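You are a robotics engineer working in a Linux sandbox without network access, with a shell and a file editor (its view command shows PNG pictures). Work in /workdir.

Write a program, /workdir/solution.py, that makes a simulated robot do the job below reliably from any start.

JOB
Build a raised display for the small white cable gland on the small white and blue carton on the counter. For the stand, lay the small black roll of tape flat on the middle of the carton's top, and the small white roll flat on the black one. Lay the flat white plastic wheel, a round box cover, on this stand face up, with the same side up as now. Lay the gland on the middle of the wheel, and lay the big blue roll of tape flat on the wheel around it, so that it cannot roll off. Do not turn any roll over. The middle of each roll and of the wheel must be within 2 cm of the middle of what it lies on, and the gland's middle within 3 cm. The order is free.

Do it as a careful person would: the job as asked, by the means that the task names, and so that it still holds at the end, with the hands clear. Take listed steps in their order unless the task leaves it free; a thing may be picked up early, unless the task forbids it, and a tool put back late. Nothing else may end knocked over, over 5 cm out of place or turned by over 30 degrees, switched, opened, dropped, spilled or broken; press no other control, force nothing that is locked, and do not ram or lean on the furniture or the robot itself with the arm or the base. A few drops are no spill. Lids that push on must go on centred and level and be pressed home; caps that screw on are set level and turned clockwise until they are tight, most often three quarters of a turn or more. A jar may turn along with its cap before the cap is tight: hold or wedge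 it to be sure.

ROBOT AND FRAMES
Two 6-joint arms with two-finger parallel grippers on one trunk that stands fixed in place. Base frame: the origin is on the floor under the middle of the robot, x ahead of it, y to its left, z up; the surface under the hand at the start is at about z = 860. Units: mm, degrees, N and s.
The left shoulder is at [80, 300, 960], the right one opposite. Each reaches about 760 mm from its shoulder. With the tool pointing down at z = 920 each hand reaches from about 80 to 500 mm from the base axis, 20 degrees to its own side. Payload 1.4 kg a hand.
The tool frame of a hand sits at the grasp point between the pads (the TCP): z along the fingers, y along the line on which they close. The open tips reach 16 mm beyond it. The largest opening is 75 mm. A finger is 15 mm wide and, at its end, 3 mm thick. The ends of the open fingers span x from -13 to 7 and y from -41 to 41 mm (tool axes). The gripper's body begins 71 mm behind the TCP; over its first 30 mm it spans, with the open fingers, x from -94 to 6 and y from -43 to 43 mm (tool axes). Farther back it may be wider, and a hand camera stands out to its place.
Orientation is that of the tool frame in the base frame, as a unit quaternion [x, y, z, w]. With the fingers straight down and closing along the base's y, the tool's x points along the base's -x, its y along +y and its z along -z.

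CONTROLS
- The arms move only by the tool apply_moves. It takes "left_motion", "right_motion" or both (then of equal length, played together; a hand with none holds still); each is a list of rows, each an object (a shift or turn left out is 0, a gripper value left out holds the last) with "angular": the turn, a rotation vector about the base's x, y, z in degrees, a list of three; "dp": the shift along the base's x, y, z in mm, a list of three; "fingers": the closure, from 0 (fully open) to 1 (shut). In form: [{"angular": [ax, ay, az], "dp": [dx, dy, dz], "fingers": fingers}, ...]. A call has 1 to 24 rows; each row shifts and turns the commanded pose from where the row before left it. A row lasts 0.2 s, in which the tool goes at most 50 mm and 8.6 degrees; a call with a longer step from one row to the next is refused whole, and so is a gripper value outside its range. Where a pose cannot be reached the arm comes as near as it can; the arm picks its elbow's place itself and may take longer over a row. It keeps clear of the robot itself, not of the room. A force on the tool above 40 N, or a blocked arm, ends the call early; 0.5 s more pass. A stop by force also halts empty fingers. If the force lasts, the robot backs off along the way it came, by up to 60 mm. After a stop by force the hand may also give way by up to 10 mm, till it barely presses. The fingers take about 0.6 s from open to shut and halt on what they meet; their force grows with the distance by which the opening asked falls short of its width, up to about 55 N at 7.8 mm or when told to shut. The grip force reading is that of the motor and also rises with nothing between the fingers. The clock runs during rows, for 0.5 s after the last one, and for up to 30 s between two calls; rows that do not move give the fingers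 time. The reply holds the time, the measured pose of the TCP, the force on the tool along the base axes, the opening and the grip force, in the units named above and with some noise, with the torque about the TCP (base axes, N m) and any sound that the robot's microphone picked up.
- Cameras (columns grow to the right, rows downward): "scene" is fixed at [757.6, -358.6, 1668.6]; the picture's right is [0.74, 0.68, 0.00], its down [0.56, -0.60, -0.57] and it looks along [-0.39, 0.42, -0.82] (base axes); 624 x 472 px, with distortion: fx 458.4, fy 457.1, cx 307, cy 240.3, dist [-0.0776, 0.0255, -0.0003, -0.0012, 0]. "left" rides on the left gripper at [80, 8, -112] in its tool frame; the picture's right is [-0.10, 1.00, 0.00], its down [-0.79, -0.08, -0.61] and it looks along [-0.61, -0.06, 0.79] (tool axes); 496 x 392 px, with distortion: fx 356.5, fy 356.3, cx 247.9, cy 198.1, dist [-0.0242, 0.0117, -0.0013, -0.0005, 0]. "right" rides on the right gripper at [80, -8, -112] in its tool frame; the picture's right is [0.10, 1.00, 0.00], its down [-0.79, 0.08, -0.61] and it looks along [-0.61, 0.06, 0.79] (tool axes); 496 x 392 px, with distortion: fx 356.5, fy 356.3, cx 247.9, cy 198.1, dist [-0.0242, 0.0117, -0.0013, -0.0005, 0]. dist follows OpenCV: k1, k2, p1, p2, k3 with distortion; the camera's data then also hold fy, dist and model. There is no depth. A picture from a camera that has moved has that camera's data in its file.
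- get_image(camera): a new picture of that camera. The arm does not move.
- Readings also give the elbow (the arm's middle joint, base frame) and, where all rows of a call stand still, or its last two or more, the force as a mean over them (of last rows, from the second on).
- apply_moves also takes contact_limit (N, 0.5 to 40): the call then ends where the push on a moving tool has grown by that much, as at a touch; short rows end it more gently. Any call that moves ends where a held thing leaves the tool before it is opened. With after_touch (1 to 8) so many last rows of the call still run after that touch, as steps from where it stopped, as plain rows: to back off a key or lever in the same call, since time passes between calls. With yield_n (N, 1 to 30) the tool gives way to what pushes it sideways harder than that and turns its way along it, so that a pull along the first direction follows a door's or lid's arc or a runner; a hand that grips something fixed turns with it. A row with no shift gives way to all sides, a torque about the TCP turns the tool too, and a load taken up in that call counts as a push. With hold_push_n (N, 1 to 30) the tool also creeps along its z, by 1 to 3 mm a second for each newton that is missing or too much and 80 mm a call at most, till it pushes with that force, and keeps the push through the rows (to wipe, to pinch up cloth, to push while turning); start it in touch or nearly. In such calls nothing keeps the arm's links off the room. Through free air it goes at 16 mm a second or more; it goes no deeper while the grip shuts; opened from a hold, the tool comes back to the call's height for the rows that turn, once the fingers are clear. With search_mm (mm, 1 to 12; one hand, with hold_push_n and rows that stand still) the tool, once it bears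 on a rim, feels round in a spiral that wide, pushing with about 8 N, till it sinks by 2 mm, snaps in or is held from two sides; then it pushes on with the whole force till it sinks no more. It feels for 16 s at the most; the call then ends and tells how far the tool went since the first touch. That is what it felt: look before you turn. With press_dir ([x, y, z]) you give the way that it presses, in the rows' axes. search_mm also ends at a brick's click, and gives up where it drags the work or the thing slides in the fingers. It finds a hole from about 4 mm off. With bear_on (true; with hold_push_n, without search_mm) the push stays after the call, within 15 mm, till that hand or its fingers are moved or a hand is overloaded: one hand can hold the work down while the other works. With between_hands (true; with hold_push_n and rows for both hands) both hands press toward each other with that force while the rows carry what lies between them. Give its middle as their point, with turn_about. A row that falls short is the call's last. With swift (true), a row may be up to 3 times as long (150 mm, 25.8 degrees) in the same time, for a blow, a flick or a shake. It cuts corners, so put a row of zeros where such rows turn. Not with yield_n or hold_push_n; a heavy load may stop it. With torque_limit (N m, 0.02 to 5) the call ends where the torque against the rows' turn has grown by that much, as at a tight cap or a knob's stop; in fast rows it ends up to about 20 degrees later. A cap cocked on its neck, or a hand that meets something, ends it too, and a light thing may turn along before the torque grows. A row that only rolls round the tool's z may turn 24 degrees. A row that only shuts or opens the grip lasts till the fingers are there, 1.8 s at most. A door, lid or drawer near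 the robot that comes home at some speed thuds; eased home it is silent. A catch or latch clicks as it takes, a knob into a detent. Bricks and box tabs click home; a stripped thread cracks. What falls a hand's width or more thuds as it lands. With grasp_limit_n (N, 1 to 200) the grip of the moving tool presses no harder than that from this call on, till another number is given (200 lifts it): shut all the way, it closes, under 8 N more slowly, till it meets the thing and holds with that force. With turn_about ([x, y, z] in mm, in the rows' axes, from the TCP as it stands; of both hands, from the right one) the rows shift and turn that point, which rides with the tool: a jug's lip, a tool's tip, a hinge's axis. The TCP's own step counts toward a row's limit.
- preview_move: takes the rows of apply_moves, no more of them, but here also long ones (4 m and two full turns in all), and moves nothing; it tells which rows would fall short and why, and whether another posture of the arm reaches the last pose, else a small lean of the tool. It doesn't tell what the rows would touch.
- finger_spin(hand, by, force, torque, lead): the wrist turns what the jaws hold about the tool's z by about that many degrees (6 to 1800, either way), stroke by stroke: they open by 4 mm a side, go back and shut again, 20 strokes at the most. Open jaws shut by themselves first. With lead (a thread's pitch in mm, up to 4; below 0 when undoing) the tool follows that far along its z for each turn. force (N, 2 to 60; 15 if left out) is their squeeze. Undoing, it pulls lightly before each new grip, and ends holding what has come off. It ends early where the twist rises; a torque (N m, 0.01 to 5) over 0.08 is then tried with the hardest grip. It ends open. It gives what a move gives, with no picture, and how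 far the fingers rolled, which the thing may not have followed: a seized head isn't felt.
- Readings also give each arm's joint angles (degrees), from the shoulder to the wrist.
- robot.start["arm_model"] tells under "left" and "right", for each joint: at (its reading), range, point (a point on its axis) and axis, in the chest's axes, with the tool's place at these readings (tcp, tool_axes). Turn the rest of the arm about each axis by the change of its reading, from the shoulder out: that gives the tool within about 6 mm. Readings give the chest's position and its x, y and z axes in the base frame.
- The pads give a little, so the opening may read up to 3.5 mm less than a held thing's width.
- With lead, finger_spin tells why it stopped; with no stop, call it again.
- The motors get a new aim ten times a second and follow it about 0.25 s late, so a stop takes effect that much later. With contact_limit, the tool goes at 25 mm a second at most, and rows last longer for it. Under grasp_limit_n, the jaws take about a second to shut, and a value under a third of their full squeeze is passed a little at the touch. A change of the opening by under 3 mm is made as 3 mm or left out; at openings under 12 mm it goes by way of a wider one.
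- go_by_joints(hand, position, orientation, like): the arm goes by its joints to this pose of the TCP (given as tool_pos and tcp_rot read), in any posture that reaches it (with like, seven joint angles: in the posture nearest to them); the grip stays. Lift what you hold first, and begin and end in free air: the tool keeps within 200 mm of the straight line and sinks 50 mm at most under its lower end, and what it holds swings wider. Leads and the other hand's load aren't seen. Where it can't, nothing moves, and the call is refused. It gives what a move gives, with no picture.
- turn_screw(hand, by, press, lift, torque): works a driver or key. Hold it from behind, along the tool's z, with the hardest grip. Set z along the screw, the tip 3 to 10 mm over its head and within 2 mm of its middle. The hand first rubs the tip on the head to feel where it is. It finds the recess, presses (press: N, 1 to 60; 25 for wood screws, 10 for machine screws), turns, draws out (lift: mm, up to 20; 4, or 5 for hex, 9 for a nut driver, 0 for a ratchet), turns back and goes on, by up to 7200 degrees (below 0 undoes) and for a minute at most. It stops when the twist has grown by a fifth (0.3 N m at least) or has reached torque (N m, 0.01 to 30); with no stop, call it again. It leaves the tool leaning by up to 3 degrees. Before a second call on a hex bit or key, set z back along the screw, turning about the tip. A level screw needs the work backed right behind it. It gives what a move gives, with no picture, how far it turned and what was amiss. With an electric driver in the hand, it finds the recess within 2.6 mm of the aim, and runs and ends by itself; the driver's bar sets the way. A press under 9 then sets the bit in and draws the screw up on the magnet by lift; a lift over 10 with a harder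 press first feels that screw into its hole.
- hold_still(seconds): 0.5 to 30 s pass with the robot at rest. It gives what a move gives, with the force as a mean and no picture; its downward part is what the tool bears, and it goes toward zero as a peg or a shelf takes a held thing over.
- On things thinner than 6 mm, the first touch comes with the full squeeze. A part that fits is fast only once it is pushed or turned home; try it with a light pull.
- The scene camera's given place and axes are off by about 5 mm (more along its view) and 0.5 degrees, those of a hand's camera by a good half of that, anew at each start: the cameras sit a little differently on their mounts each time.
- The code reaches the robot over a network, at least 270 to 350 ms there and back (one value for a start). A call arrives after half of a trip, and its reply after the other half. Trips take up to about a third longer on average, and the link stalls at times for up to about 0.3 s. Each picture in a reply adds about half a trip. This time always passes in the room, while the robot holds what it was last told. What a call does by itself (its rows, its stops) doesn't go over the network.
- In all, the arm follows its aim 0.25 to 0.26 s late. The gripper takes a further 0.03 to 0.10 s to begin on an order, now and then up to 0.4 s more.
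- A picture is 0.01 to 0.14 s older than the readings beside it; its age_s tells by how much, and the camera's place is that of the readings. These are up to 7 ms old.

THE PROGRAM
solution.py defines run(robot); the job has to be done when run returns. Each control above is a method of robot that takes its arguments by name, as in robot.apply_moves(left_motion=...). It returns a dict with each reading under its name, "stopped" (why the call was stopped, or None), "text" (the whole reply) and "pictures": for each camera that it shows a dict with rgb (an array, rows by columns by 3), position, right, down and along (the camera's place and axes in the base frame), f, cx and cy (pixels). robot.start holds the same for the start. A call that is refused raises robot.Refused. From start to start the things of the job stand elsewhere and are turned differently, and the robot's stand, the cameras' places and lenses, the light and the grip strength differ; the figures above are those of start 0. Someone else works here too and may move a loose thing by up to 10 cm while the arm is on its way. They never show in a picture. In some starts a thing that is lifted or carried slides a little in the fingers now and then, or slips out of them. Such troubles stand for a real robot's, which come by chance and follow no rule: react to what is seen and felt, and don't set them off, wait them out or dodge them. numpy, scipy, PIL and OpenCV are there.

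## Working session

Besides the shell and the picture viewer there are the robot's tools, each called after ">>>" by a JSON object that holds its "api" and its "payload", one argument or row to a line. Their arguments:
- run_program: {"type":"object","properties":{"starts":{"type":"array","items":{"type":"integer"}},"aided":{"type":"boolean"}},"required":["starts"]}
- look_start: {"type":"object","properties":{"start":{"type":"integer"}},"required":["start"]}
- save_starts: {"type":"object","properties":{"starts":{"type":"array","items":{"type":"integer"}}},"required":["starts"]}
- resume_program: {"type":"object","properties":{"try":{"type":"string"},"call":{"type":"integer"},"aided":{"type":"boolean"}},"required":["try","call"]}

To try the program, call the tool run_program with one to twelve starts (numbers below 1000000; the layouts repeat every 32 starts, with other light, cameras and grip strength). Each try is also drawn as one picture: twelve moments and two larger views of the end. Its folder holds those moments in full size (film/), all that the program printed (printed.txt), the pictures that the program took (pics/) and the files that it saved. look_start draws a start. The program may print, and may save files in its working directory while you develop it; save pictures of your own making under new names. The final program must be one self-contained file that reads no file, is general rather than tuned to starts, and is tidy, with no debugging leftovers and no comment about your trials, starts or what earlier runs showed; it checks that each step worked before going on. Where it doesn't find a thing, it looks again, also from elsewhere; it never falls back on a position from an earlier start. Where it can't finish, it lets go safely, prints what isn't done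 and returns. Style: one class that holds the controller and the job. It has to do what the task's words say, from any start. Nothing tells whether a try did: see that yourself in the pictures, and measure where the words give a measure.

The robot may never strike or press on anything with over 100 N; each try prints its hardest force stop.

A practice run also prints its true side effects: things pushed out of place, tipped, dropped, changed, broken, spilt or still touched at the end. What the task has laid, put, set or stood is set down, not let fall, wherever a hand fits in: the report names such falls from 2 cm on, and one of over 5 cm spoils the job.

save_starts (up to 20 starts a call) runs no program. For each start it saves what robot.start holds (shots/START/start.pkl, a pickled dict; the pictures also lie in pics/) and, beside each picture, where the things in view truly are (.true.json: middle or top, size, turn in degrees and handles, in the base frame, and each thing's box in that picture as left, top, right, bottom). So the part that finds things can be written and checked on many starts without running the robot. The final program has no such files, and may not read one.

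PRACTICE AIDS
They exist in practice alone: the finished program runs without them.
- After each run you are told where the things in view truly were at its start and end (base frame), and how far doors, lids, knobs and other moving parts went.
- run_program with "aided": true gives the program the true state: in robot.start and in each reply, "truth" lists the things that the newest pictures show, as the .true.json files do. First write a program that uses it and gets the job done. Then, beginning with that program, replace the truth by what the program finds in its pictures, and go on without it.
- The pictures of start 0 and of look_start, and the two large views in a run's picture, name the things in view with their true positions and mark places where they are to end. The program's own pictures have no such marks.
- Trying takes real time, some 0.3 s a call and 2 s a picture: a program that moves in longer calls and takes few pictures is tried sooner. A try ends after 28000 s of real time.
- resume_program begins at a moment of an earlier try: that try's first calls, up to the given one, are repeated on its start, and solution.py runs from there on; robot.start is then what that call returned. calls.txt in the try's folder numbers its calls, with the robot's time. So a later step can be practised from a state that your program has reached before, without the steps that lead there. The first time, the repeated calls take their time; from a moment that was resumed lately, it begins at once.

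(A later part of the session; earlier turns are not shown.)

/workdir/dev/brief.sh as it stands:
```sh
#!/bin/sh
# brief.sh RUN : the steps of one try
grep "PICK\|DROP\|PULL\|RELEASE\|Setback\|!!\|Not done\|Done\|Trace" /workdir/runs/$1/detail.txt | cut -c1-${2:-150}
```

```bash
cd /workdir; cat dev/c_act.py
```

```text
    # ---------------------------------------------------------------- moving

    def held_by(self, arm):
        return next((name for name, thing in self.things.items() if thing.holder == arm), None)

    def grip_on(self, name):
        """The pose of a held thing in the tool frame."""
        return nudge(self.things[name].pose, self.state[self.slot[name]])

    def aim(self, arm, pose, rounds=3):
        """The pose to be read when the tool truly is at this one."""
        reading = pose
        for _ in range(rounds):
            reading = nudge(reading, apart(pose, true_pose(arm, reading, self.state[self.slot[arm]])))
        return reading

    def within_reach(self, arm, pose):
        """The pose, drawn in towards the shoulder and leant as far as the joints demand."""
        reading = self.aim(arm, pose)
        if joint_room(joints_for(arm, reading)) > 2:
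            return pose
        joints = np.clip(joints_for(arm, drawn_in(arm, reading, JOINT_LOW[2] + 2)), JOINT_LOW, JOINT_HIGH)
        return true_pose(arm, links(arm, joints)[-1], self.state[self.slot[arm]])

    def rows_along(self, arm, commands):
        steps = [apart(after, before) for before, after in zip([self.command[arm]] + commands, commands)]
        return [{'dp': step[:3].tolist(), 'angular': step[3:].tolist()} for step in steps]

    def play(self, arm, commands, gap=None, **options):
        """Runs through the commanded poses, and fails if the arm is stopped or loses what it holds."""
        commands = [drawn_in(arm, command, JOINT_LOW[2] - 5) for command in commands + commands[-1:]]
        for first in range(0, len(commands), 24):
            part = commands[first:first + 24]
            rows, path = self.rows_along(arm, part), [self.command[arm]] + part
            if gap is not None:
                rows[0]['fingers'] = float(np.clip(1 - gap / OPEN, 0, 1))
            reply = self.robot.apply_moves(**{arm + '_motion': rows}, **options)
            self.take_readings(reply)
            self.command[arm], trouble = part[-1], reply['stopped']
            short = re.search(r'out of reach.*?row (\d+).*?short by ([\d.]+) mm', reply['text'])
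            if short:
                asked = path[int(short[1])]
                back = apart(path[int(short[1]) - 1], asked)
                self.command[arm] = nudge(asked, back * min(float(short[2]) / (norm(back[:3]) + 1e-6), 1.0))
                trouble = trouble or norm(apart(commands[-1], self.command[arm])) > 6.0 and 'out of reach'
            if reply['stopped']:
                self.command[arm] = self.reading[arm]
            name = self.held_by(arm)
            if name and self.gap[arm] < GRIP[name].held[0]:
                del self.things[name]
                raise RuntimeError(f'the {name} slipped out of the fingers')
            if trouble:
                raise RuntimeError(f'the {arm} arm stopped short: {trouble}')

    def steer(self, arm, command, speed, **options):
        """Moves the commanded pose in a straight line, by at most `speed` mm a row."""
        start = self.command[arm]
        step = apart(command, start)
        count = int(max(norm(step[:3]) / speed, norm(step[3:]) / 4.0)) + 1
        self.play(arm, [nudge(start, step * part) for part in np.arange(1, count + 1) / count], **options)

    def glide(self, arm, pose, speed=10.0):
        """A short straight move that carries the arm's present lag along."""
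        lead = np.clip(apart(self.command[arm], self.reading[arm]), -MOST_LEAD, MOST_LEAD)
        self.steer(arm, nudge(self.aim(arm, pose), lead), speed)

    def rise(self, arm, height, speed=10.0):
        self.steer(arm, self.aim(arm, self.within_reach(arm, shifted(self.hand(arm), height * UP))), speed)

    def settle(self, arm, pose, tolerance=1.2, tries=6):
        """Works against the joints' friction till the tool is at the pose; gives the distance that is left."""
        goal, before = self.aim(arm, pose), None
        first = apart(self.command[arm], goal)
        for attempt in range(tries + 1):
            error = apart(goal, self.reading[arm])
            if attempt == tries or (abs(error[:3]).max() < tolerance and norm(error[3:]) < tolerance):
                return norm(error[:3])
            stuck = before is not None and norm(error - before) < 0.3 * norm(error)
            lead = apart(self.command[arm], goal) + (1.3 if stuck else 0.75) * error
            command = nudge(goal, np.clip(np.clip(lead, first - MORE_LEAD, first + MORE_LEAD), -MOST_LEAD, MOST_LEAD))
            if joint_room(joints_for(arm, drawn_in(arm, command, JOINT_LOW[2]))) < -4:
                return norm(error[:3])
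            self.steer(arm, command, 6.0)
            before = error

    def touch_down(self, arm, pose):
        """Lowers the tool in small steps till it is at the pose or stops following; gives the height that is left."""
        slack = 20.0
        while True:
            error = apart(pose, self.hand(arm))
            if error[2] > -0.5 or slack <= 0:
                return -error[2]
            step = 0.5 * np.clip(error, -3.0, 3.0) * (error[2] < -3.0)
            step[2] = np.clip(error[2], -3.0, -1.5)
            self.steer(arm, nudge(self.command[arm], step), 3.0)
            sunk = apart(pose, self.hand(arm))[2] - error[2]
            slack = np.clip(-1.5 * error[2], 4.0, 18.0) if sunk > -0.4 * step[2] else slack + step[2]

    def set_fingers(self, arm, gap, **options):
        self.play(arm, [self.command[arm]] * 4, gap, **options)

    def clearance(self, arm, poses, gap, touched=(), load=None):
        """Per tool pose, the room between the arm and all else. Fingers and load may touch the named things."""
        held = load and load[0]
        others = self.solids(held, *touched) + self.obstacles
        near = np.vstack([(FINGER_POINTS + [0, gap / 2, 0]) * [1, side, 1] for side in (-1, 1)])
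        if held:
            near = np.vstack([near, *(carry(load[1], underside(held) * [part, part, 1]) for part in (1.0, 0.5))])
        balls, radii = [], np.r_[HAND_BALLS[:, 3], 42.0, 42.0, 38.0, 36.0]
        for pose in poses:
            _, elbow, knuckle, wrist, _ = links(arm, joints_for(arm, pose))
            balls.append(np.vstack([carry(pose, HAND_BALLS[:, :3] * [1, SIDE[arm], 1]), wrist, knuckle,
                                    0.75 * knuckle + 0.25 * elbow, (knuckle + elbow) / 2]))
        room = distance(np.array(balls), self.solids(held) + self.obstacles + [TRUNK]) - radii
        return np.minimum(room.min(1), distance(np.array([carry(pose, near) for pose in poses]), others).min(1))

    def swing(self, arm, start, end):
        """Commanded poses that take the joints evenly from one to the other."""
        first, last = joints_for(arm, start), joints_for(arm, end)
        count = 1
        while True:
            poses = [links(arm, joints)[-1] for joints in np.linspace(first, last, count + 1)]
            steps = np.array([apart(after, before) for before, after in zip(poses, poses[1:])])
            longest = max(norm(steps[:, :3], axis=1).max() / 28.0, norm(steps[:, 3:], axis=1).max() / 6.0)
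            if longest <= 1:
                return poses[1:]
            count = max(count + 1, int(count * longest))

    def travel(self, arm, goal, gap=None):
        """Goes to a pose, over all that is in the way."""
        start, name = self.hand(arm), self.held_by(arm)
        load = name and (name, self.grip_on(name))
        upper, error = max(start[2, 3], goal[2, 3]), self.state[self.slot[arm]]
        best, margin = None, -np.inf
        for level in (None, *(upper + extra for extra in (0, 25, 50, 80, 110, 150))):
            vias = [self.within_reach(arm, shifted(end, (level - end[2, 3]) * UP)) for end in (start, goal)
                    if level and level > end[2, 3] + 5]
            stops = [self.command[arm]] + [self.aim(arm, pose) for pose in vias + [goal]]
            legs = [self.swing(arm, first, last) for first, last in zip(stops, stops[1:])]
            path = [start] + [true_pose(arm, command, error) for leg in legs for command in leg]
            room = self.clearance(arm, path, max(self.gap[arm], gap or 0), load=load)
            ends = [end_room - 3 + 0.25 * np.array([norm(pose[:3, 3] - end[:3, 3]) for pose in path])
                    for end, end_room in ((start, room[0]), (goal, room[-1]))]
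            spare = (room - np.minimum(np.minimum(*ends), 28.0)).min()
            if spare > margin + 2:
                best, margin = [command for leg in legs for command in leg + leg[-1:]], spare
            if margin >= 0:
                break
        self.play(arm, best, gap)

    def park(self, arm):
        home = links(arm, PARK)[-1]
        if norm(apart(home, self.reading[arm])) > 30:
            self.travel(arm, true_pose(arm, home, self.state[self.slot[arm]]))

    # ---------------------------------------------------------------- planning

    def strain(self, arm, poses, gap, touched=(), load=None, passed=()):
        """The cost of using these tool poses and of passing by those; infinite where one is too far or collides."""
        if min(joint_room(joints_for(arm, pose)) for pose in poses) < -14:
            return np.inf
        slack = min(joint_room(joints_for(arm, self.aim(arm, pose, 1))) for pose in poses)
        room = self.clearance(arm, [*poses, *passed], gap, touched, load).min() if slack > 0 else -1.0
        return 0.25 * max(12.0 - slack, 0) + 0.4 * max(14.0 - room, 0) if room > 2.5 else np.inf

    def support_of(self, name):
        floor = self.middle(name)[2] - SHAPE[name].half
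        return next((other for other in self.things if other != name and abs(self.top(other) - floor) < 3), EDGE)

    def grips(self, arm, name, pose):
        """Ways to take a thing that lies at this pose: (cost, kind of grip, tool pose in the thing's frame)."""
        shape, ahead = SHAPE[name], bearing(pose[:3, 3] - shoulder(arm))
        if name == WHEEL:
            pinches = product(range(-75, 76, 15), (8, 15, 22, 28, 34), range(-30, 31, 10), (-90, 90))
            for heading, pitch, around, roll in pinches:
                if abs(heading - around) <= 45 and abs(heading - ahead) <= 50 and heading * roll <= 0:
                    rim = pose[:3, 3] - shape.radius * towards(around) - shape.half * UP
                    tcp = rim + attitude(heading, pitch) @ [-5.0 - 0.42 * pitch, 0.0, WHEEL_BITE - 16.0]
                    cost = 0.1 * pitch + 0.02 * abs(heading - around) + 0.02 * abs(heading - ahead)
                    yield cost, (pitch, roll, heading - around), inv(pose) @ frame(tcp, attitude(heading, pitch, roll))
            return
        headings = ahead + np.array([0, 8, -8, 18, -18, 30, -30, 45, -45, 60, -60])
        if name == GLAND:
            headings = bearing(pose[:, 0]) + np.add.outer([0, 180], [0, 12, -12, 24, -24]).ravel()
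        for heading, pitch in product(headings, (15, 20, 25, 29, 32, 35, 37, 39, 42, 45, 50, 56, 64, 75)):
            sin, cos = np.sin(np.radians(pitch)), np.cos(np.radians(pitch))
            axes, tip = attitude(heading, pitch), 16 * sin + 6 * cos
            cost = 0.12 * abs(pitch - 45) + 0.03 * abs((heading - ahead + 180) % 360 - 180)
            if name == BLUE:
                low = np.interp(pitch, (20, 38), (12.0, 6.0))
                along = ((2 * shape.half - low - tip + 8.0 / cos) * cos / sin - 16.0) / 2
                ways = [(along, side * (shape.radius + shape.bore) / 2) for side in (-1, 1)] if pitch > 18 else []
            else:
                low, ways = 4.5, [(-6.0, 0.0), (8.0, 0.0)][:2 if name == GLAND else 1]
                cost += 3.0 * abs(axes[:, 1] @ pose[:3, 0]) / 0.2 if name == GLAND else 0.0
            for along, across in ways:
                tcp = pose[:3, 3] + along * towards(heading) + across * axes[:, 1] + (low + tip - shape.half) * UP
                yield cost + 0.5 * (name == GLAND and along > 0), (pitch, along, across), inv(pose) @ frame(tcp, axes)

    def way_out(self, name, tool):
        """The poses by which the open hand leaves a thing; it comes to it the other way round."""
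        if name == WHEEL:
            tool = shifted(tool, -(WHEEL_BITE + 13.0) * tool[:3, 2])
            return [tool, shifted(tool, HOVER * UP)]
        return [shifted(tool, 0.7 * HOVER * UP)]

    def grip_cost(self, arm, name, tool, support):
        poses, gap = [tool] + self.way_out(name, tool), GRIP[name].opening
        if name == WHEEL:
            return self.strain(arm, poses, gap, [name]) + self.strain(arm, [tool], 24.0, [name])
        column = [shifted(tool, height * UP) for height in (50.0, 75.0, 100.0)]
        return self.strain(arm, poses, gap, [support] + [name] * (name != BLUE), passed=column)

    def laying_pose(self, arm, name, grip, spot, style):
        """The tool pose at which a thing, held like this, comes down on a spot."""
        (veer, lean, lift, short), shape = style, SHAPE[name]
        ahead, level = bearing(spot - shoulder(arm)), inv(grip)
        height = shape.half + lift + 0.8 * shape.radius * abs(np.sin(np.radians(lean)))
        axes = turn(z=ahead + veer) @ turn(y=-lean) @ turn(z=-bearing(level[:, 2]))
        return frame(spot + height * UP - short * towards(ahead), axes) @ level

    def best_laying(self, arm, name, grip, spot, base):
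        """The cost and the style (veer, lean, height of release, way short of the spot) of the best way to lay it."""
        best, most = (np.inf, None), GRIP[name].lean + (SLID_LEAN if self.things[name].holder else 0)
        gap = min(OPEN, np.mean(GRIP[name].held) + GRIP[name].release)
        styles = product((0, 8, -8, 18, -18, 30, -30, 45, -45), range(-min(most, 6), most + 1, 3),
                         (0.0, 4.0, 8.0) if name == GLAND else (0.0,), (0.0,) if name == GLAND else (0.0, 5.0))
        for cost, style in sorted((np.abs(style) @ [0.03, 0.45, 0.5, 0.5], style) for style in styles):
            if cost >= best[0]:
                break
            tool = self.laying_pose(arm, name, grip, spot, style)
            poses = [tool, shifted(tool, 0.7 * HOVER * UP)] + self.way_out(name, tool)[:name == WHEEL]
            cost += self.strain(arm, poses, gap, [base], (name, grip))
            best = (cost, style) if cost < best[0] else best
        return best

    def place_for(self, name):
        """The spot on the stand where a thing belongs: its base's middle, drawn a little towards the carton's."""
        middle = self.middle(BLUE if name == GLAND else BASE_OF[name])
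        if name != GLAND and CARTON in self.things:
            middle = middle + np.clip(0.6 * (self.middle(CARTON) - middle), -4.0, 4.0)
        return np.r_[middle[:2], self.top(BASE_OF[name])]

    def ways_to_move(self, name, spot, base, known):
        """Grips that take a thing to a spot, cheapest first: (cost, arm, grip). `known` keeps the costs of laying."""
        pose, support, ways = self.pose(name), self.support_of(name), []
        options = sorted(((cost, arm, kind, tool) for arm in SIDE for cost, kind, tool in self.grips(arm, name, pose)),
                         key=lambda option: option[0])
        for cost, arm, kind, tool in options:
            if ways and name != WHEEL and cost >= min(way[0] for way in ways):
                break
            if known.get((arm, kind), 0.0) < np.inf:
                cost += self.grip_cost(arm, name, pose @ tool, support)
                if cost < np.inf and (arm, kind) not in known:
                    known[arm, kind] = self.best_laying(arm, name, inv(tool), spot, base)[0]
                if cost + known.get((arm, kind), 0.0) < np.inf:
                    ways.append((cost + known[arm, kind], arm, tool))
        return sorted(ways, key=lambda way: way[0])

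    def suppose(self, places, question, heading=0.0):
        """Answers a question as if the named things lay on these spots."""
        kept = dict(self.things), self.state.copy(), self.cover.copy()
        for name, spot in places.items():
            self.believe_lying(name, spot, heading, spot[2], 1.0)
        try:
            return question()
        finally:
            self.things, self.state, self.cover = kept

    def stand_before(self, name):
        """The spots of the things that still have to go on the stand before this one."""
        places, floor = {}, self.top(CARTON)
        for other in list(BASE_OF)[:list(BASE_OF).index(name)]:
            if self.offset(other) == np.inf:
                places[other] = np.r_[self.middle(CARTON)[:2], floor]
            floor += 2 * SHAPE[other].half
        return places

    def free_spots(self, name, clear_of):
        """Spots of the counter to set a thing down on: between the arms, or nearby and off another thing's lane."""
        edge, radius = self.middle(EDGE)[0], SHAPE[name].radius
        spots = np.array([(edge + radius + x, y, COUNTER) for x in (20, 55, 100, 160) for y in range(-330, 331, 30)])
        room = np.minimum(self.room_for(name, spots + 3.0 * UP), distance(spots, self.obstacles) - radius)
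        free = norm((spots - self.middle(CARTON))[:, :2], axis=1) > CROWDING.get(name, 0.0) + 5.0
        if clear_of is None:
            return sorted(spots[free & (room > 22.0)], key=lambda spot: abs(spot[1]) + 0.3 * spot[0])
        free &= (room > 45.0) & (abs(spots[:, 1] - self.middle(clear_of)[1]) > 150.0)
        return sorted(spots[free], key=lambda spot: norm(spot - self.middle(name)))

    def plan(self, name, clear_of=None):
        """A thing's next move: (name, arm, grip, spot), with a spot of the counter if it has to go there first."""
        stand, known = self.stand_before(name), {}
        root = min(map(shoulder, SIDE), key=lambda point: norm(point - self.middle(name)))

        def ways_up():
            return self.ways_to_move(name, self.place_for(name), BASE_OF[name], known)

        ways = [] if clear_of else ways_up()
        best = (*ways[0], None) if ways else (np.inf,)
        direct = best[0]
        if direct > DETOUR + 5 and not (ways and name in self.handled):
            for spot in self.free_spots(name, clear_of)[:40]:
                onward = self.suppose({**stand, name: spot}, ways_up, bearing(spot - root))
                there = self.ways_to_move(name, spot, EDGE, {}) if onward and DETOUR + onward[0][0] < best[0] else []
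                if there and DETOUR + onward[0][0] + there[0][0] < best[0]:
                    best = (DETOUR + onward[0][0] + there[0][0], *there[0][1:], spot)
                if best[0] < min(direct, DETOUR + 14):
                    break
        return (name, *best[1:]) if best[0] < np.inf else None

    def plan_room(self, name, reach):
        """A move that takes a neighbour away from a thing; `reach` tells for each how near is too near."""
        lying = [other for other in reach if other not in (name, WHEEL) and self.present(other)]
        gaps = {other: norm((self.middle(other) - self.middle(name))[:2]) - reach[other] for other in lying}
        near = [other for other in sorted(gaps, key=gaps.get) if gaps[other] < 0 and self.support_of(other) == EDGE]
        return next(filter(None, (self.plan(other, clear_of=name) for other in near)), None)

    def plan_pinch(self):
        """(cost, arm, grip) of the best pinch on the wheel's overhanging rim that keeps clear of the robot itself."""
        for cost, arm, tool in self.ways_to_move(WHEEL, self.place_for(WHEEL), BASE_OF[WHEEL], {})[:25]:
            pinch = self.pose(WHEEL) @ tool
            before, above = self.way_out(WHEEL, pinch)
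            high = joints_for(arm, self.aim(arm, shifted(above, 70.0 * UP)))
            path = [links(arm, joints)[-1] for joints in np.linspace(joints_for(arm, self.command[arm]), high, 9)[1:]]
            path += [self.aim(arm, shifted(pose, [-4.0, 0.0, -7.0])) for pose in (above, before, pinch)]
            if 'fall short' not in self.robot.preview_move(**{arm + '_motion': self.rows_along(arm, path)})['text']:
                return cost, arm, tool
        return np.inf, None, None

    def inset(self):
        """How far the wheel's middle lies inside the counter's edge."""
        return carry(inv(self.pose(EDGE)), self.middle(WHEEL))[0]

    def hook_pose(self, wheel, heading, pitch):
        """The tool pose with both fingertips just above the counter, against the far rim of a wheel at this place."""
        axes = attitude(heading, pitch)
        reach = np.sqrt(SHAPE[WHEEL].radius ** 2 - GRIP[WHEEL].opening ** 2 / 4) + 3.0
        height = COUNTER + 1.0 - (FINGER_POINTS @ axes[2]).min()
        return frame(np.r_[(wheel + reach * towards(heading))[:2], height], axes)

    def plan_pull(self):
        """The arm, heading and pitch with which to draw the wheel to the counter's edge, if there is a way."""
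        wheel, best = self.middle(WHEEL), (np.inf,)
        for heading in (0, 12, -12, 24, -24, 36, -36, 50, -50, 62, -62):
            end = wheel - (self.inset() - WHEEL_INSET) / np.cos(np.radians(heading)) * towards(heading)
            path = np.linspace(wheel, end, 8)
            room = np.minimum(self.room_for(WHEEL, path), distance(path, self.obstacles) - SHAPE[WHEEL].radius)
            if 0.1 * abs(heading) > best[0] - 5 or room[1:].min() < min(room[0], 5.0):
                continue
            pulls, places = [], [wheel + 11.0 * towards(heading), *path[3::2]]
            for arm, pitch in product(SIDE, (80, 72, 64, 56, 48, 42)):
                poses = [self.hook_pose(place, heading, pitch) for place in places]
                poses += [shifted(pose, HOVER * UP) for pose in (poses[0], poses[-1])]
                cost = self.strain(arm, poses, GRIP[WHEEL].opening, [WHEEL, EDGE]) + 0.1 * (80 - pitch + abs(heading))
                pulls.append((cost + 0.02 * abs(bearing(wheel - shoulder(arm)) - heading), arm, heading, pitch))
            if min(pulls)[0] < best[0]:
                pinch = self.suppose({WHEEL: np.r_[end[:2], COUNTER]}, self.plan_pinch)[0]
                best = min(best, (min(pulls)[0] + pinch, *min(pulls)[1:]))
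        return best[1:] if best[0] < np.inf else None
```

```bash
cd /workdir; cat dev/d_job.py; cat dev/z_fault.py; dev/brief.sh 022_start69; dev/brief.sh 022_start64
```

```text
    # ---------------------------------------------------------------- looking around

    def peer(self, arm, point, headings=None):
        """Looks at a point of the counter with a hand's camera, from well above everything."""
        ahead = bearing(point - shoulder(arm))
        for (away, pitch), heading in product(((170, 65), (200, 55), (260, 48), (330, 42), (220, 75)),
                                              headings or (ahead, ahead + 25, ahead - 25)):
            axes = attitude(heading, pitch)
            pose = frame(np.r_[point[:2], COUNTER] - away * axes[:, 2], axes)
            if joint_room(joints_for(arm, self.aim(arm, pose))) > 3 and self.clearance(arm, [pose], OPEN)[0] > 45:
                self.travel(arm, pose, OPEN)
                self.look(arm)
                return

    def present(self, name):
        """Whether a thing was seen at its last look, or bears one that was."""
        return name in self.things and (self.things[name].sure or any(
            base == name and self.offset(upper) < 40.0 and self.present(upper) for upper, base in BASE_OF.items()))

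    def missing(self):
        return [name for name in SEARCH_ORDER if not self.present(name)]

    def calibrate(self):
        """Shows each hand's camera the things and the counter's edge, which teaches the filter that arm's errors."""
        for arm in SIDE:
            plain = [self.middle(name) for name in (BLACK, WHITE, BLUE) if name in self.things]
            for point in sorted(plain, key=lambda point: norm(point - shoulder(arm)))[:2]:
                self.peer(arm, point)
            if CARTON in self.things:
                self.peer(arm, self.middle(CARTON))
            if EDGE in self.things:
                y = self.middle(WHEEL)[1] if WHEEL in self.things else 0.0
                self.peer(arm, np.array([self.middle(EDGE)[0] + 55.0, y, COUNTER]), [-90 * SIDE[arm], -80 * SIDE[arm]])
            self.park(arm)

    def search_at(self, point):
        arm, other = ('left', 'right') if point[1] >= 0 else ('right', 'left')
        self.park(other)
        self.peer(arm, point)

    def overview(self):
        for arm in SIDE:
            self.park(arm)
        view = self.look('scene')
        if EDGE in self.things:
            self.map_obstacles(view)

    def verify(self, name):
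        """Whether a thing is there; a hand's camera has a close look unless that is beyond doubt."""
        if not self.present(name) or name not in self.proven:
            self.search_at(self.middle(name))
        if not self.present(name) and name not in self.proven:
            self.mirages.append((name, self.middle(name)))
        return self.present(name)

    def survey(self):
        """Looks from above with the arms out of the way, then with the hands' cameras for whatever isn't seen."""
        self.overview()
        if not self.calibrated:
            self.calibrated = True
            self.calibrate()
        for name in [*reversed(BASE_OF), CARTON]:
            for _ in range(3):
                if name not in self.things or self.verify(name):
                    break
                del self.things[name]
                self.overview()
        edge = self.middle(EDGE)[0] if EDGE in self.things else 400.0
        for y, x in product((160, 330, 0, -160, -330), (220, 70, 340)):
            if self.missing():
                self.search_at(np.array([edge + x, y, COUNTER]))
        for arm in SIDE:
            self.park(arm)

    def confirm(self, arm, name, planned):
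        """Looks at the thing under the hand; gives the motion that takes its planned pose to where it is seen."""
        if name not in self.look(arm).seen and name not in self.look('scene').seen:
            self.things[name].sure = False
            raise RuntimeError(f"the {name} wasn't seen under the hand")
        now = self.pose(name)
        spin = (bearing(now[:, 0]) - bearing(planned[:, 0]) + 90.0) % 180.0 - 90.0
        if norm(now[:3, 3] - planned[:3, 3]) > 14.0 or abs(spin) > 15.0:
            raise RuntimeError(f"the {name} wasn't where it had been seen")
        return frame(now[:3, 3], turn(z=spin)) @ frame(-planned[:3, 3])

    # ---------------------------------------------------------------- handling

    def go_exactly(self, arm, pose, speed=8.0, **options):
        self.glide(arm, pose, speed)
        return self.settle(arm, pose, **options)

    def hover(self, arm, pose, height, gap=None):
        above = self.within_reach(arm, shifted(pose, height * UP))
        self.travel(arm, above, gap)
        self.settle(arm, above, tolerance=2.5, tries=3)

    def leave(self, arm, name):
        """Takes the open hand away from a thing."""
        if name == WHEEL:
            tool = self.hand(arm)
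            self.glide(arm, shifted(tool, -(WHEEL_BITE + 25.0) * tool[:3, 2]), 6.0)
        self.rise(arm, 30.0, 6.0)
        self.rise(arm, 30.0)

    def squeezed(self, arm, name):
        """The pose in the tool frame that a thing takes as the pads close on it."""
        grip, pad = inv(self.hand(arm)) @ self.pose(name), np.array([0.0, 0.0, 8.0])
        if name == WHEEL:
            pad = min(carry(grip, circle(SHAPE[name].radius, -SHAPE[name].half, 72)), key=norm)
        axis = grip[:3, 0 if name == GLAND else 2]
        wanted = axis * ([0, 1, 0] if name == WHEEL else [1, 0, 1])
        grip = frame(pad, turn(*np.degrees(np.cross(axis, wanted / norm(wanted))))) @ frame(-pad) @ grip
        grip[1, 3] = np.sign(grip[1, 3]) * (SHAPE[name].radius - self.gap[arm] / 2 - 1.0) if name == BLUE else 0.0
        return grip

    def pick(self, arm, name, grip):
        """Takes a thing, checks that it is held and lifts it."""
        planned, how = self.pose(name), GRIP[name]
        start = self.way_out(name, planned @ grip)[0] if name == WHEEL else planned @ grip
        self.hover(arm, start, HOVER + (10.0 if name == WHEEL else 0.0), how.opening)
        tool = self.confirm(arm, name, planned) @ planned @ grip
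        if name == WHEEL:
            self.go_exactly(arm, self.way_out(name, tool)[0], tolerance=2.0)
            tool = self.confirm(arm, name, planned) @ planned @ grip
        else:
            self.go_exactly(arm, shifted(tool, (2 * SHAPE[name].half - 2.0) * UP))
        floor = self.top(self.support_of(name))
        self.handled.add(name)
        self.origin[arm] = tool, floor
        try:
            if self.go_exactly(arm, tool, 6.0) > 7.0:
                raise RuntimeError(f"the fingers didn't get round the {name}")
            self.set_fingers(arm, 0.0, grasp_limit_n=how.force)
            if not how.held[0] < self.gap[arm] < how.held[1]:
                raise RuntimeError(f"the fingers didn't close on the {name}")
        except RuntimeError:
            self.set_fingers(arm, how.opening)
            self.believe_lying(name, self.middle(name), bearing(self.pose(name)[:, 0]), floor, 6.0)
            self.leave(arm, name)
            raise
        shift = 4.0 if name == WHEEL else 2.0
        self.believe(name, self.squeezed(arm, name), [shift, 1.0, shift, 2.0, 2.0, 2.0], arm)
        self.rise(arm, 45.0, 7.0)

    def check_load(self, arm, name):
        """Measures how the thing sits in the fingers, since it may have slid; names all that was seen meanwhile."""
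        slot = self.slot[name]
        self.cover[slot, slot] += np.square([2.0, 0.4, 2.0, 1.0, 2.0, 1.0])
        return self.look('scene').seen | self.look(arm).seen

    def release(self, arm, name, floor):
        pose = self.pose(name)
        self.believe_lying(name, pose[:3, 3], bearing(pose[:, 0]), floor, 3.0)
        self.set_fingers(arm, min(OPEN, self.gap[arm] + GRIP[name].release))
        self.leave(arm, name)
        self.look(arm)

    def lay(self, arm, name, spot=None):
        """Sets the held thing down in its place on the stand, or on a given spot of the counter."""
        base = BASE_OF[name] if spot is None else EDGE
        high, low = (42.0, 29.0) if name == GLAND and spot is None else (30.0, 11.0)

        def target():
            return self.place_for(name) if spot is None else spot

        def tool_pose():
            return self.laying_pose(arm, name, self.grip_on(name), target(), style)

        ready = False
        for attempt in range(4):
            style = self.best_laying(arm, name, self.grip_on(name), target(), base)[1]
            if style is None:
                raise RuntimeError(f"the {name} can't be set down the way it is held")
            if ready and norm(apart(shifted(tool_pose(), high * UP), self.hand(arm))[:2]) < 25.0:
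                break
            self.hover(arm, tool_pose(), high + 15.0 * (attempt > 0 and not ready))
            seen = self.check_load(arm, name)
            stand = {CARTON} | {other for other in BASE_OF if self.offset(other) < np.inf}
            ready = spot is not None or (self.present(base) and bool(seen & stand))
        else:
            raise RuntimeError(f"the {base} wasn't seen under the {name}")
        self.go_exactly(arm, self.within_reach(arm, shifted(tool_pose(), low * UP)))
        self.check_load(arm, name)
        if not self.present(base) or norm(apart(tool_pose(), self.hand(arm))[:2]) > 20.0:
            raise RuntimeError(f"the {base} wasn't where it had been seen")
        tool = tool_pose()
        for height in (low, low / 2) if low > 20.0 else (low,):
            self.go_exactly(arm, self.within_reach(arm, shifted(tool, height * UP)), 5.0, tolerance=1.5, tries=4)
        if self.touch_down(arm, shifted(tool, -0.5 * UP)) > 12.0:
            self.rise(arm, 20.0, 6.0)
            raise RuntimeError(f'the {name} met something on its way down')
        self.release(arm, name, target()[2])

    def drag(self, arm, tool, heading, pitch):
        """Slides the fingertips lightly over the counter, stroke by stroke, with the wheel before them."""
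        back, hook = towards(heading), self.hook_pose(np.zeros(3), heading, pitch)[:3, 3]
        self.glide(arm, shifted(tool, -3.0 * UP), 4.0)
        lead = apart(self.command[arm], self.aim(arm, tool))
        for _ in range(16):
            left = (self.inset() - WHEEL_INSET) / back[0]
            if left < 2.0:
                return
            lead[2] = max(lead[2] - np.clip(self.hand(arm)[2, 3] - tool[2, 3] - 1.0, 0.0, 3.0), -14.0)
            self.steer(arm, nudge(self.aim(arm, tool), lead), 4.0)
            tool = shifted(tool, -back * min(0.8 * left + 1.0, 30.0))
            self.steer(arm, nudge(self.aim(arm, tool), lead), 4.0)
            hooked = self.hand(arm)[:3, 3] - hook
            pushed = min((hooked - self.middle(WHEEL)) @ back, 0.0)
            self.believe_lying(WHEEL, self.middle(WHEEL) + pushed * back, 0.0, COUNTER, 4.0)
            if WHEEL not in self.look(arm).seen and WHEEL not in self.look('scene').seen:
                raise RuntimeError("the wheel wasn't seen at the fingers")
            if (hooked - self.middle(WHEEL)) @ back < -8.0 or norm(apart(tool, self.hand(arm))[:2]) > 30.0:
                break
        raise RuntimeError("the wheel didn't follow the fingers")

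    def pull_wheel(self, arm, heading, pitch):
        """Draws the wheel to the counter's edge, till its rim stands out far enough to be pinched."""
        planned, back = self.pose(WHEEL), towards(heading)
        self.hover(arm, self.hook_pose(planned[:3, 3] + 11.0 * back, heading, pitch), HOVER, GRIP[WHEEL].opening)
        self.confirm(arm, WHEEL, planned)
        tool = self.hook_pose(self.middle(WHEEL) + 11.0 * back, heading, pitch)
        try:
            self.go_exactly(arm, shifted(tool, 9.0 * UP), tolerance=2.0, tries=3)
            self.drag(arm, tool, heading, pitch)
        finally:
            eased = shifted(self.hand(arm), 12.0 * back)
            self.steer(arm, self.aim(arm, eased), 6.0)
            self.steer(arm, self.aim(arm, shifted(eased, 50.0 * UP)), 8.0)
            self.believe_lying(WHEEL, self.middle(WHEEL), 0.0, COUNTER, 2.5)
        self.look(arm)

    def put_back(self, arm):
        """Sets the held thing down where it was taken from."""
        name, (tool, floor) = self.held_by(arm), self.origin[arm]
        lowest = carry(tool @ self.grip_on(name), underside(name))[:, 2].min()
        tool = shifted(tool, max(floor - lowest - 1.0, 0.0) * UP)
        self.hover(arm, tool, HOVER)
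        self.go_exactly(arm, shifted(tool, 10.0 * UP), 5.0, tolerance=2.0, tries=3)
        self.touch_down(arm, tool)
        self.release(arm, name, floor)

    def advance(self, name):
        """Makes the next move towards having the thing in its place."""
        if name != WHEEL:
            step = self.plan(name)
        elif self.support_of(WHEEL) == EDGE and self.inset() > WHEEL_INSET + 6.0:
            step, pull = None, self.plan_pull()
            if pull:
                return self.pull_wheel(*pull)
        else:
            _, arm, grip = self.plan_pinch()
            step = self.plan_room(CARTON, CROWDING) or arm and (WHEEL, arm, grip, None)
        step = step or self.plan_room(name, {other: SHAPE[other].radius + 150.0 for other in BASE_OF})
        if not step:
            raise RuntimeError(f'no way was found to move the {name}')
        name, arm, grip, spot = step
        self.pick(arm, name, grip)
        self.lay(arm, name, spot)

    # ---------------------------------------------------------------- the job

    def offset(self, name):
        """How far a thing's middle is from that of its base; infinite if it doesn't lie on it."""
        base = BASE_OF[name]
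        if name not in self.things or base not in self.things or self.things[name].holder:
            return np.inf
        if abs(self.middle(name)[2] - SHAPE[name].half - self.top(base)) > 3.0:
            return np.inf
        return norm((self.middle(name) - self.middle(base))[:2])

    def undone(self):
        """The things that aren't in place, lowest first. The top one is held to a closer measure."""
        placed = [name for name in BASE_OF if self.offset(name) < np.inf]
        limits = {name: 30.0 if name == GLAND else 15.0 if placed[-1:] == [name] else 20.0 for name in BASE_OF}
        return [name for name in BASE_OF if self.offset(name) > limits[name]]

    def clear_hands(self):
        """Leaves both hands empty and above the things."""
        for arm in SIDE:
            if self.held_by(arm):
                self.put_back(arm)
            if self.hand(arm)[2, 3] < COUNTER + 130.0:
                self.rise(arm, COUNTER + 140.0 - self.hand(arm)[2, 3], 15.0)

    def next_thing(self):
        """The lowest thing that isn't in place and bears no other, if there is one."""
        bearers = {base for upper, base in BASE_OF.items() if self.offset(upper) < 40.0}
        return next((name for name in self.undone() if name not in bearers), None)

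    def build(self):
        """Looks round and makes one move, over and over, till the display stands or too much has gone wrong."""
        setbacks = 0
        for count in range(MOST_MOVES + 4):
            try:
                self.clear_hands()
                self.survey()
                name = self.next_thing()
                if name is None or setbacks >= MOST_SETBACKS or count >= MOST_MOVES:
                    break
                lost = [other for other in self.missing() if other in (EDGE, CARTON, name, BASE_OF[name])]
                if lost:
                    setbacks += 2
                    raise RuntimeError(f"the {lost[0]} wasn't found")
                self.advance(name)
            except (RuntimeError, LookupError, ValueError, self.robot.Refused) as trouble:
                setbacks += 1
                print(f'Setback: {trouble}.')
        for name in self.undone():
            print(f'Not done: the {name} is not in its place on the {BASE_OF[name]}.')
        if not self.undone():
            print('Done. Off the middle: ' + ', '.join(f'{name} {self.offset(name):.0f} mm' for name in BASE_OF) + '.')


def run(robot):
    DisplayBuilder(robot).build()


_rng = np.random.default_rng()
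_todo = {WHEEL, GLAND}
_play = Debug.play
def _drop(s, arm, commands, gap=None, **k):
    name = s.held_by(arm)
    if name in _todo and len(commands) > 3 and norm(commands[-1][:2, 3] - commands[0][:2, 3]) > 60:
        _todo.discard(name)
        n = max(1, int(len(commands) * _rng.uniform(0.05, 0.75)))
        _play(s, arm, commands[:n], gap, **k)
        print('DROP', name, s.middle(name))
        f = 1 - (s.gap[arm] + (30 if name == WHEEL else 12)) / OPEN
        s.robot.apply_moves(**{arm + '_motion': [{'fingers': f}] + [{}] * 6})
        return _play(s, arm, [s.command[arm]] * 6, 0.0)
    return _play(s, arm, commands, gap, **k)
Debug.play = _drop
PICK c27 t79 black roll left at [567.9 113.2 869.5] h-12 p39
RELEASE c61 black roll at [693.1  39.  932.5] h-22 p29
PICK c68 t152 white roll left at [454.1 200.6 869.5] h-14 p29
RELEASE c100 white roll at [693.6  38.9 948. ] h-22 p29
PULL c108 ('right', 0, 72) inset 79 edge [390.1  -0.  860. ] -0.16251082521328444
PICK c139 t285 wheel left at [ 409.6 -122.7  863.5] h-30 p22
DROP wheel [ 417.2 -125.8  932.4]
Setback: the white roll wasn't seen under the wheel.
RELEASE c186 wheel at [ 424.  -129.9  884.5] h-30 p21
PICK c198 t415 gland left at [610.  196.3 869.6] h-0 p45
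DROP gland [600.9 236.8 898.1]
Setback: the gland slipped out of the fingers.
Setback: no way was found to move the white roll.
Setback: no way was found to move the white roll.
Setback: no way was found to move the white roll.
Setback: no way was found to move the white roll.
Setback: no way was found to move the white roll.
Setback: no way was found to move the white roll.
Setback: no way was found to move the white roll.
Setback: no way was found to move the white roll.
Not done: the white roll is not in its place on the black roll.
Not done: the wheel is not in its place on the white roll.
Not done: the blue roll is not in its place on the wheel.
Not done: the gland is not in its place on the wheel.
PICK c29 t78 black roll left at [449.7  22.1 869.5] h-35 p45
RELEASE c65 black roll at [604.5  98.7 929.3] h-20 p44
PICK c72 t149 white roll left at [500.5 296.7 869.6] h-0 p45
RELEASE c106 white roll at [606.4  97.8 949.3] h-21 p44
PULL c114 ('right', 0, 72) inset 80 edge [368.5   0.  860. ] 0.2567704834983147
Setback: the wheel didn't follow the fingers.
PICK c143 t265 gland left at [588.8 199.3 869.5] h-0 p45
RELEASE c172 gland at [559.2 270.1 869.5] h-4 p45
PICK c180 t327 wheel right at [ 388.5 -117.6  863.4] h0 p22
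DROP wheel [ 539.4   44.8 1000.4]
    !! 196 ['stopped in row 4 (right hand): the held thing left the tool; the commanded pose is now the measured one']
Setback: the wheel slipped out of the fingers.
PICK c231 t448 white roll left at [628.3 104.7 948.6] h-19 p42
RELEASE c264 white roll at [627.4 112.8 948. ] h-18 p41
Setback: the wheel wasn't found.
Setback: the wheel wasn't found.
Setback: the wheel wasn't found.
Not done: the black roll is not in its place on the carton.
Not done: the wheel is not in its place on the white roll.
Not done: the blue roll is not in its place on the wheel.
Not done: the gland is not in its place on the wheel.
```

```bash
cd /workdir; grep -n "" runs/022_start69/detail.txt | sed -n '/PICK c139/,/PICK c198/p' | cut -c1-220 | head -80; ls runs/022_start69 runs/022_start69/pics | head -40
```

```text
75:PICK c139 t285 wheel left at [ 409.6 -122.7  863.5] h-30 p22
76:     settle z929 [ 0.2 -1.1  1.5] n0 [ 0.2 -1.1  1.5 -0.5 -0.  -0.1] lead[-0.2  1.1 -1.5]
77:  #32 c142 l ed-.77/.3 wh+.92/.7(-1,-5,0) 0.2s
78:     settle z884 [-0.  -0.8  1.2] n0 [-0.  -0.8  1.2  0.1 -0.   0.1] lead[-0.1  2.  -2.7]
79:  #33 c144 l ed-.73/.3 wh+.82/.8(-1,-5,0) 0.2s
80:     settle z872 [-2.2  3.3 -1.9] n1 [ 0.1  0.7 -0.5  0.1  0.   0. ] lead[ 1.7 -1.1 -0.9]
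81:     gap 6.2 grip [13.8  0.  50.9]
82:DROP wheel [ 417.2 -125.8  932.4]
83:     settle z992 [-270.  -159.7  -42.1] n5 [-17.3 -18.  -20.7   3.    4.9  -3.4] lead[1.7 2.3 6.1]
84:  #34 c157 s ed+.92/.8 bu+.86/1.0(-0,-4,1) ca+.70/.4(0,-5,-0) wh+.72/1.0(-1,-2,-1) gl+.49/1.0(-1,-4,0) 0.4s
85:  #35 c158 l bu+.81/.2(-0,-4,1) bk+.93/.2(-0,-4,0) ca+.91/.4(0,-5,-0) wt-.16/.3 wh+.89/.5(-1,-3,0) 0.5s
86:     load 5.9 [-0.9  0.  16.3 -0.5 -0.1 -0.4] sd [1.1 0.5 1.3 0.2 2.8 0.3]
87:     settle z992 [  1.8  -5.3 -10.8] n3 [-0.   0.  -3.7  0.1 -0.1  0.2] lead[-1.8  6.3 18.7]
88:  #36 c163 s ed+.95/.8 bu+.86/1.0(-0,-4,1) bk+.77/.3(-0,-4,0) ca+.82/.8(0,-5,-0) wh+.76/1.0(-0,-4,1) 0.3s
89:  #37 c164 l bu+.70/.2(-0,-4,1) bk+.85/.4(-0,-4,1) ca+.88/.7(0,-5,-0) wt-.33/1.0 wh+.88/.5(-1,-4,1) 1.3s
90:     load 5.9 [-2.  -0.5 18.  -0.  -0.  -0.3] sd [0.9 0.5 1.1 0.2 3.5 0.3]
91:     settle z1007 [  0.4  -2.5 -20.9] n2 [ 1.1 -0.7 -2.5 -0.1  0.   0.2] lead[-1.6  3.9 17.4]
92:  #38 c168 s ed+.97/.8 bu+.86/1.0(-0,-4,1) bk+.86/.3(-0,-4,1) ca+.85/.8(0,-5,-0) wt-.53/.3 wh+.78/1.0(-1,-4,1) 0.7s
93:  #39 c169 l bu+.78/.4(-0,-4,1) bk+.84/.4(-0,-4,1) ca+.89/.6(0,-4,-0) wt-.32/.9 wh+.87/.5(-1,-4,1) 1.3s
94:     load 5.9 [-1.9 -0.6 18.2  0.2 -0.  -0.4] sd [0.9 0.5 1.1 0.2 4.  0.3]
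95:     settle z1007 [ 0.4 -1.5 -2.8] n2 [ 0.7 -1.1 -1.2 -0.2 -0.  -0.2] lead[-1.8  3.9  6.9]
96:  #40 c173 s ed+.98/.8 bu+.86/1.0(-0,-4,1) bk+.86/.3(-0,-4,1) ca+.84/.8(0,-4,-0) wt-.53/.3 wh+.77/1.0(-1,-4,1) 0.7s
97:  #41 c174 l bu+.74/.5(-0,-4,1) bk+.84/.4(-0,-4,1) ca+.89/.6(0,-4,-0) wt-.28/.9 wh+.89/.5(-1,-4,1) 1.4s
98:     load 5.9 [-2.  -1.2 18.   0.4  0.  -0.4] sd [0.9 0.5 1.  0.2 4.5 0.3]
99:Setback: the white roll wasn't seen under the wheel.
100:     settle z946 [ 0.4 -1.4  0.2] n0 [ 0.4 -1.4  0.2  0.6 -0.1 -0.2] lead[ 0.   1.9 -0.5]
101:     settle z921 [ 0.8 -2.3 -0.4] n3 [-0.3  0.5 -4.4  0.1  0.5  0.2] lead[-0.5  3.3  8.4]
102:     touch n7 [ 0.5 -1.1 -0.2 -1.  -0.4  0. ] lead[-1.3  4.9 -3.1]
103:RELEASE c186 wheel at [ 424.  -129.9  884.5] h-30 p21
104:  #42 c191 l ed-.83/.2 wh+.86/.7(1,-7,0) 0.4s
105:  #43 c195 s ed+.99/.9 bu+.86/1.0(-0,-4,1) bk+.80/.4(0,-4,1) ca+.86/.9(0,-4,-0) wt+.76/.9(1,-5,0) wh+.90/1.0(-0,-6,1) gl+.55/1.0(-8,-4,-0) 0.7s
106:   obst [([827, 107], [157, 71, 70]), ([592, -411], [25, 62, 25])]
107:  #44 c197 l bk+.77/1.0(-0,-4,1) ca+.88/.7(0,-5,-0) wt+.82/1.0(1,-4,1) 0.3s
108:PICK c198 t415 gland left at [610.  196.3 869.6] h-0 p45
runs/022_start69:
calls.txt
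detail.txt
film
film.png
log.pkl
pics
printed.txt
solution.py

runs/022_start69/pics:
000_left.json
000_left.png
000_right.json
000_right.png
000_scene.json
000_scene.png
007_scene.json
007_scene.png
010_left.json
010_left.png
012_left.json
012_left.png
015_left.json
015_left.png
017_left.json
017_left.png
024_right.json
024_right.png
027_right.json
027_right.png
029_right.json
029_right.png
032_right.json
032_right.png
036_left.json
036_left.png
044_left.json
044_left.png
055_scene.json
```

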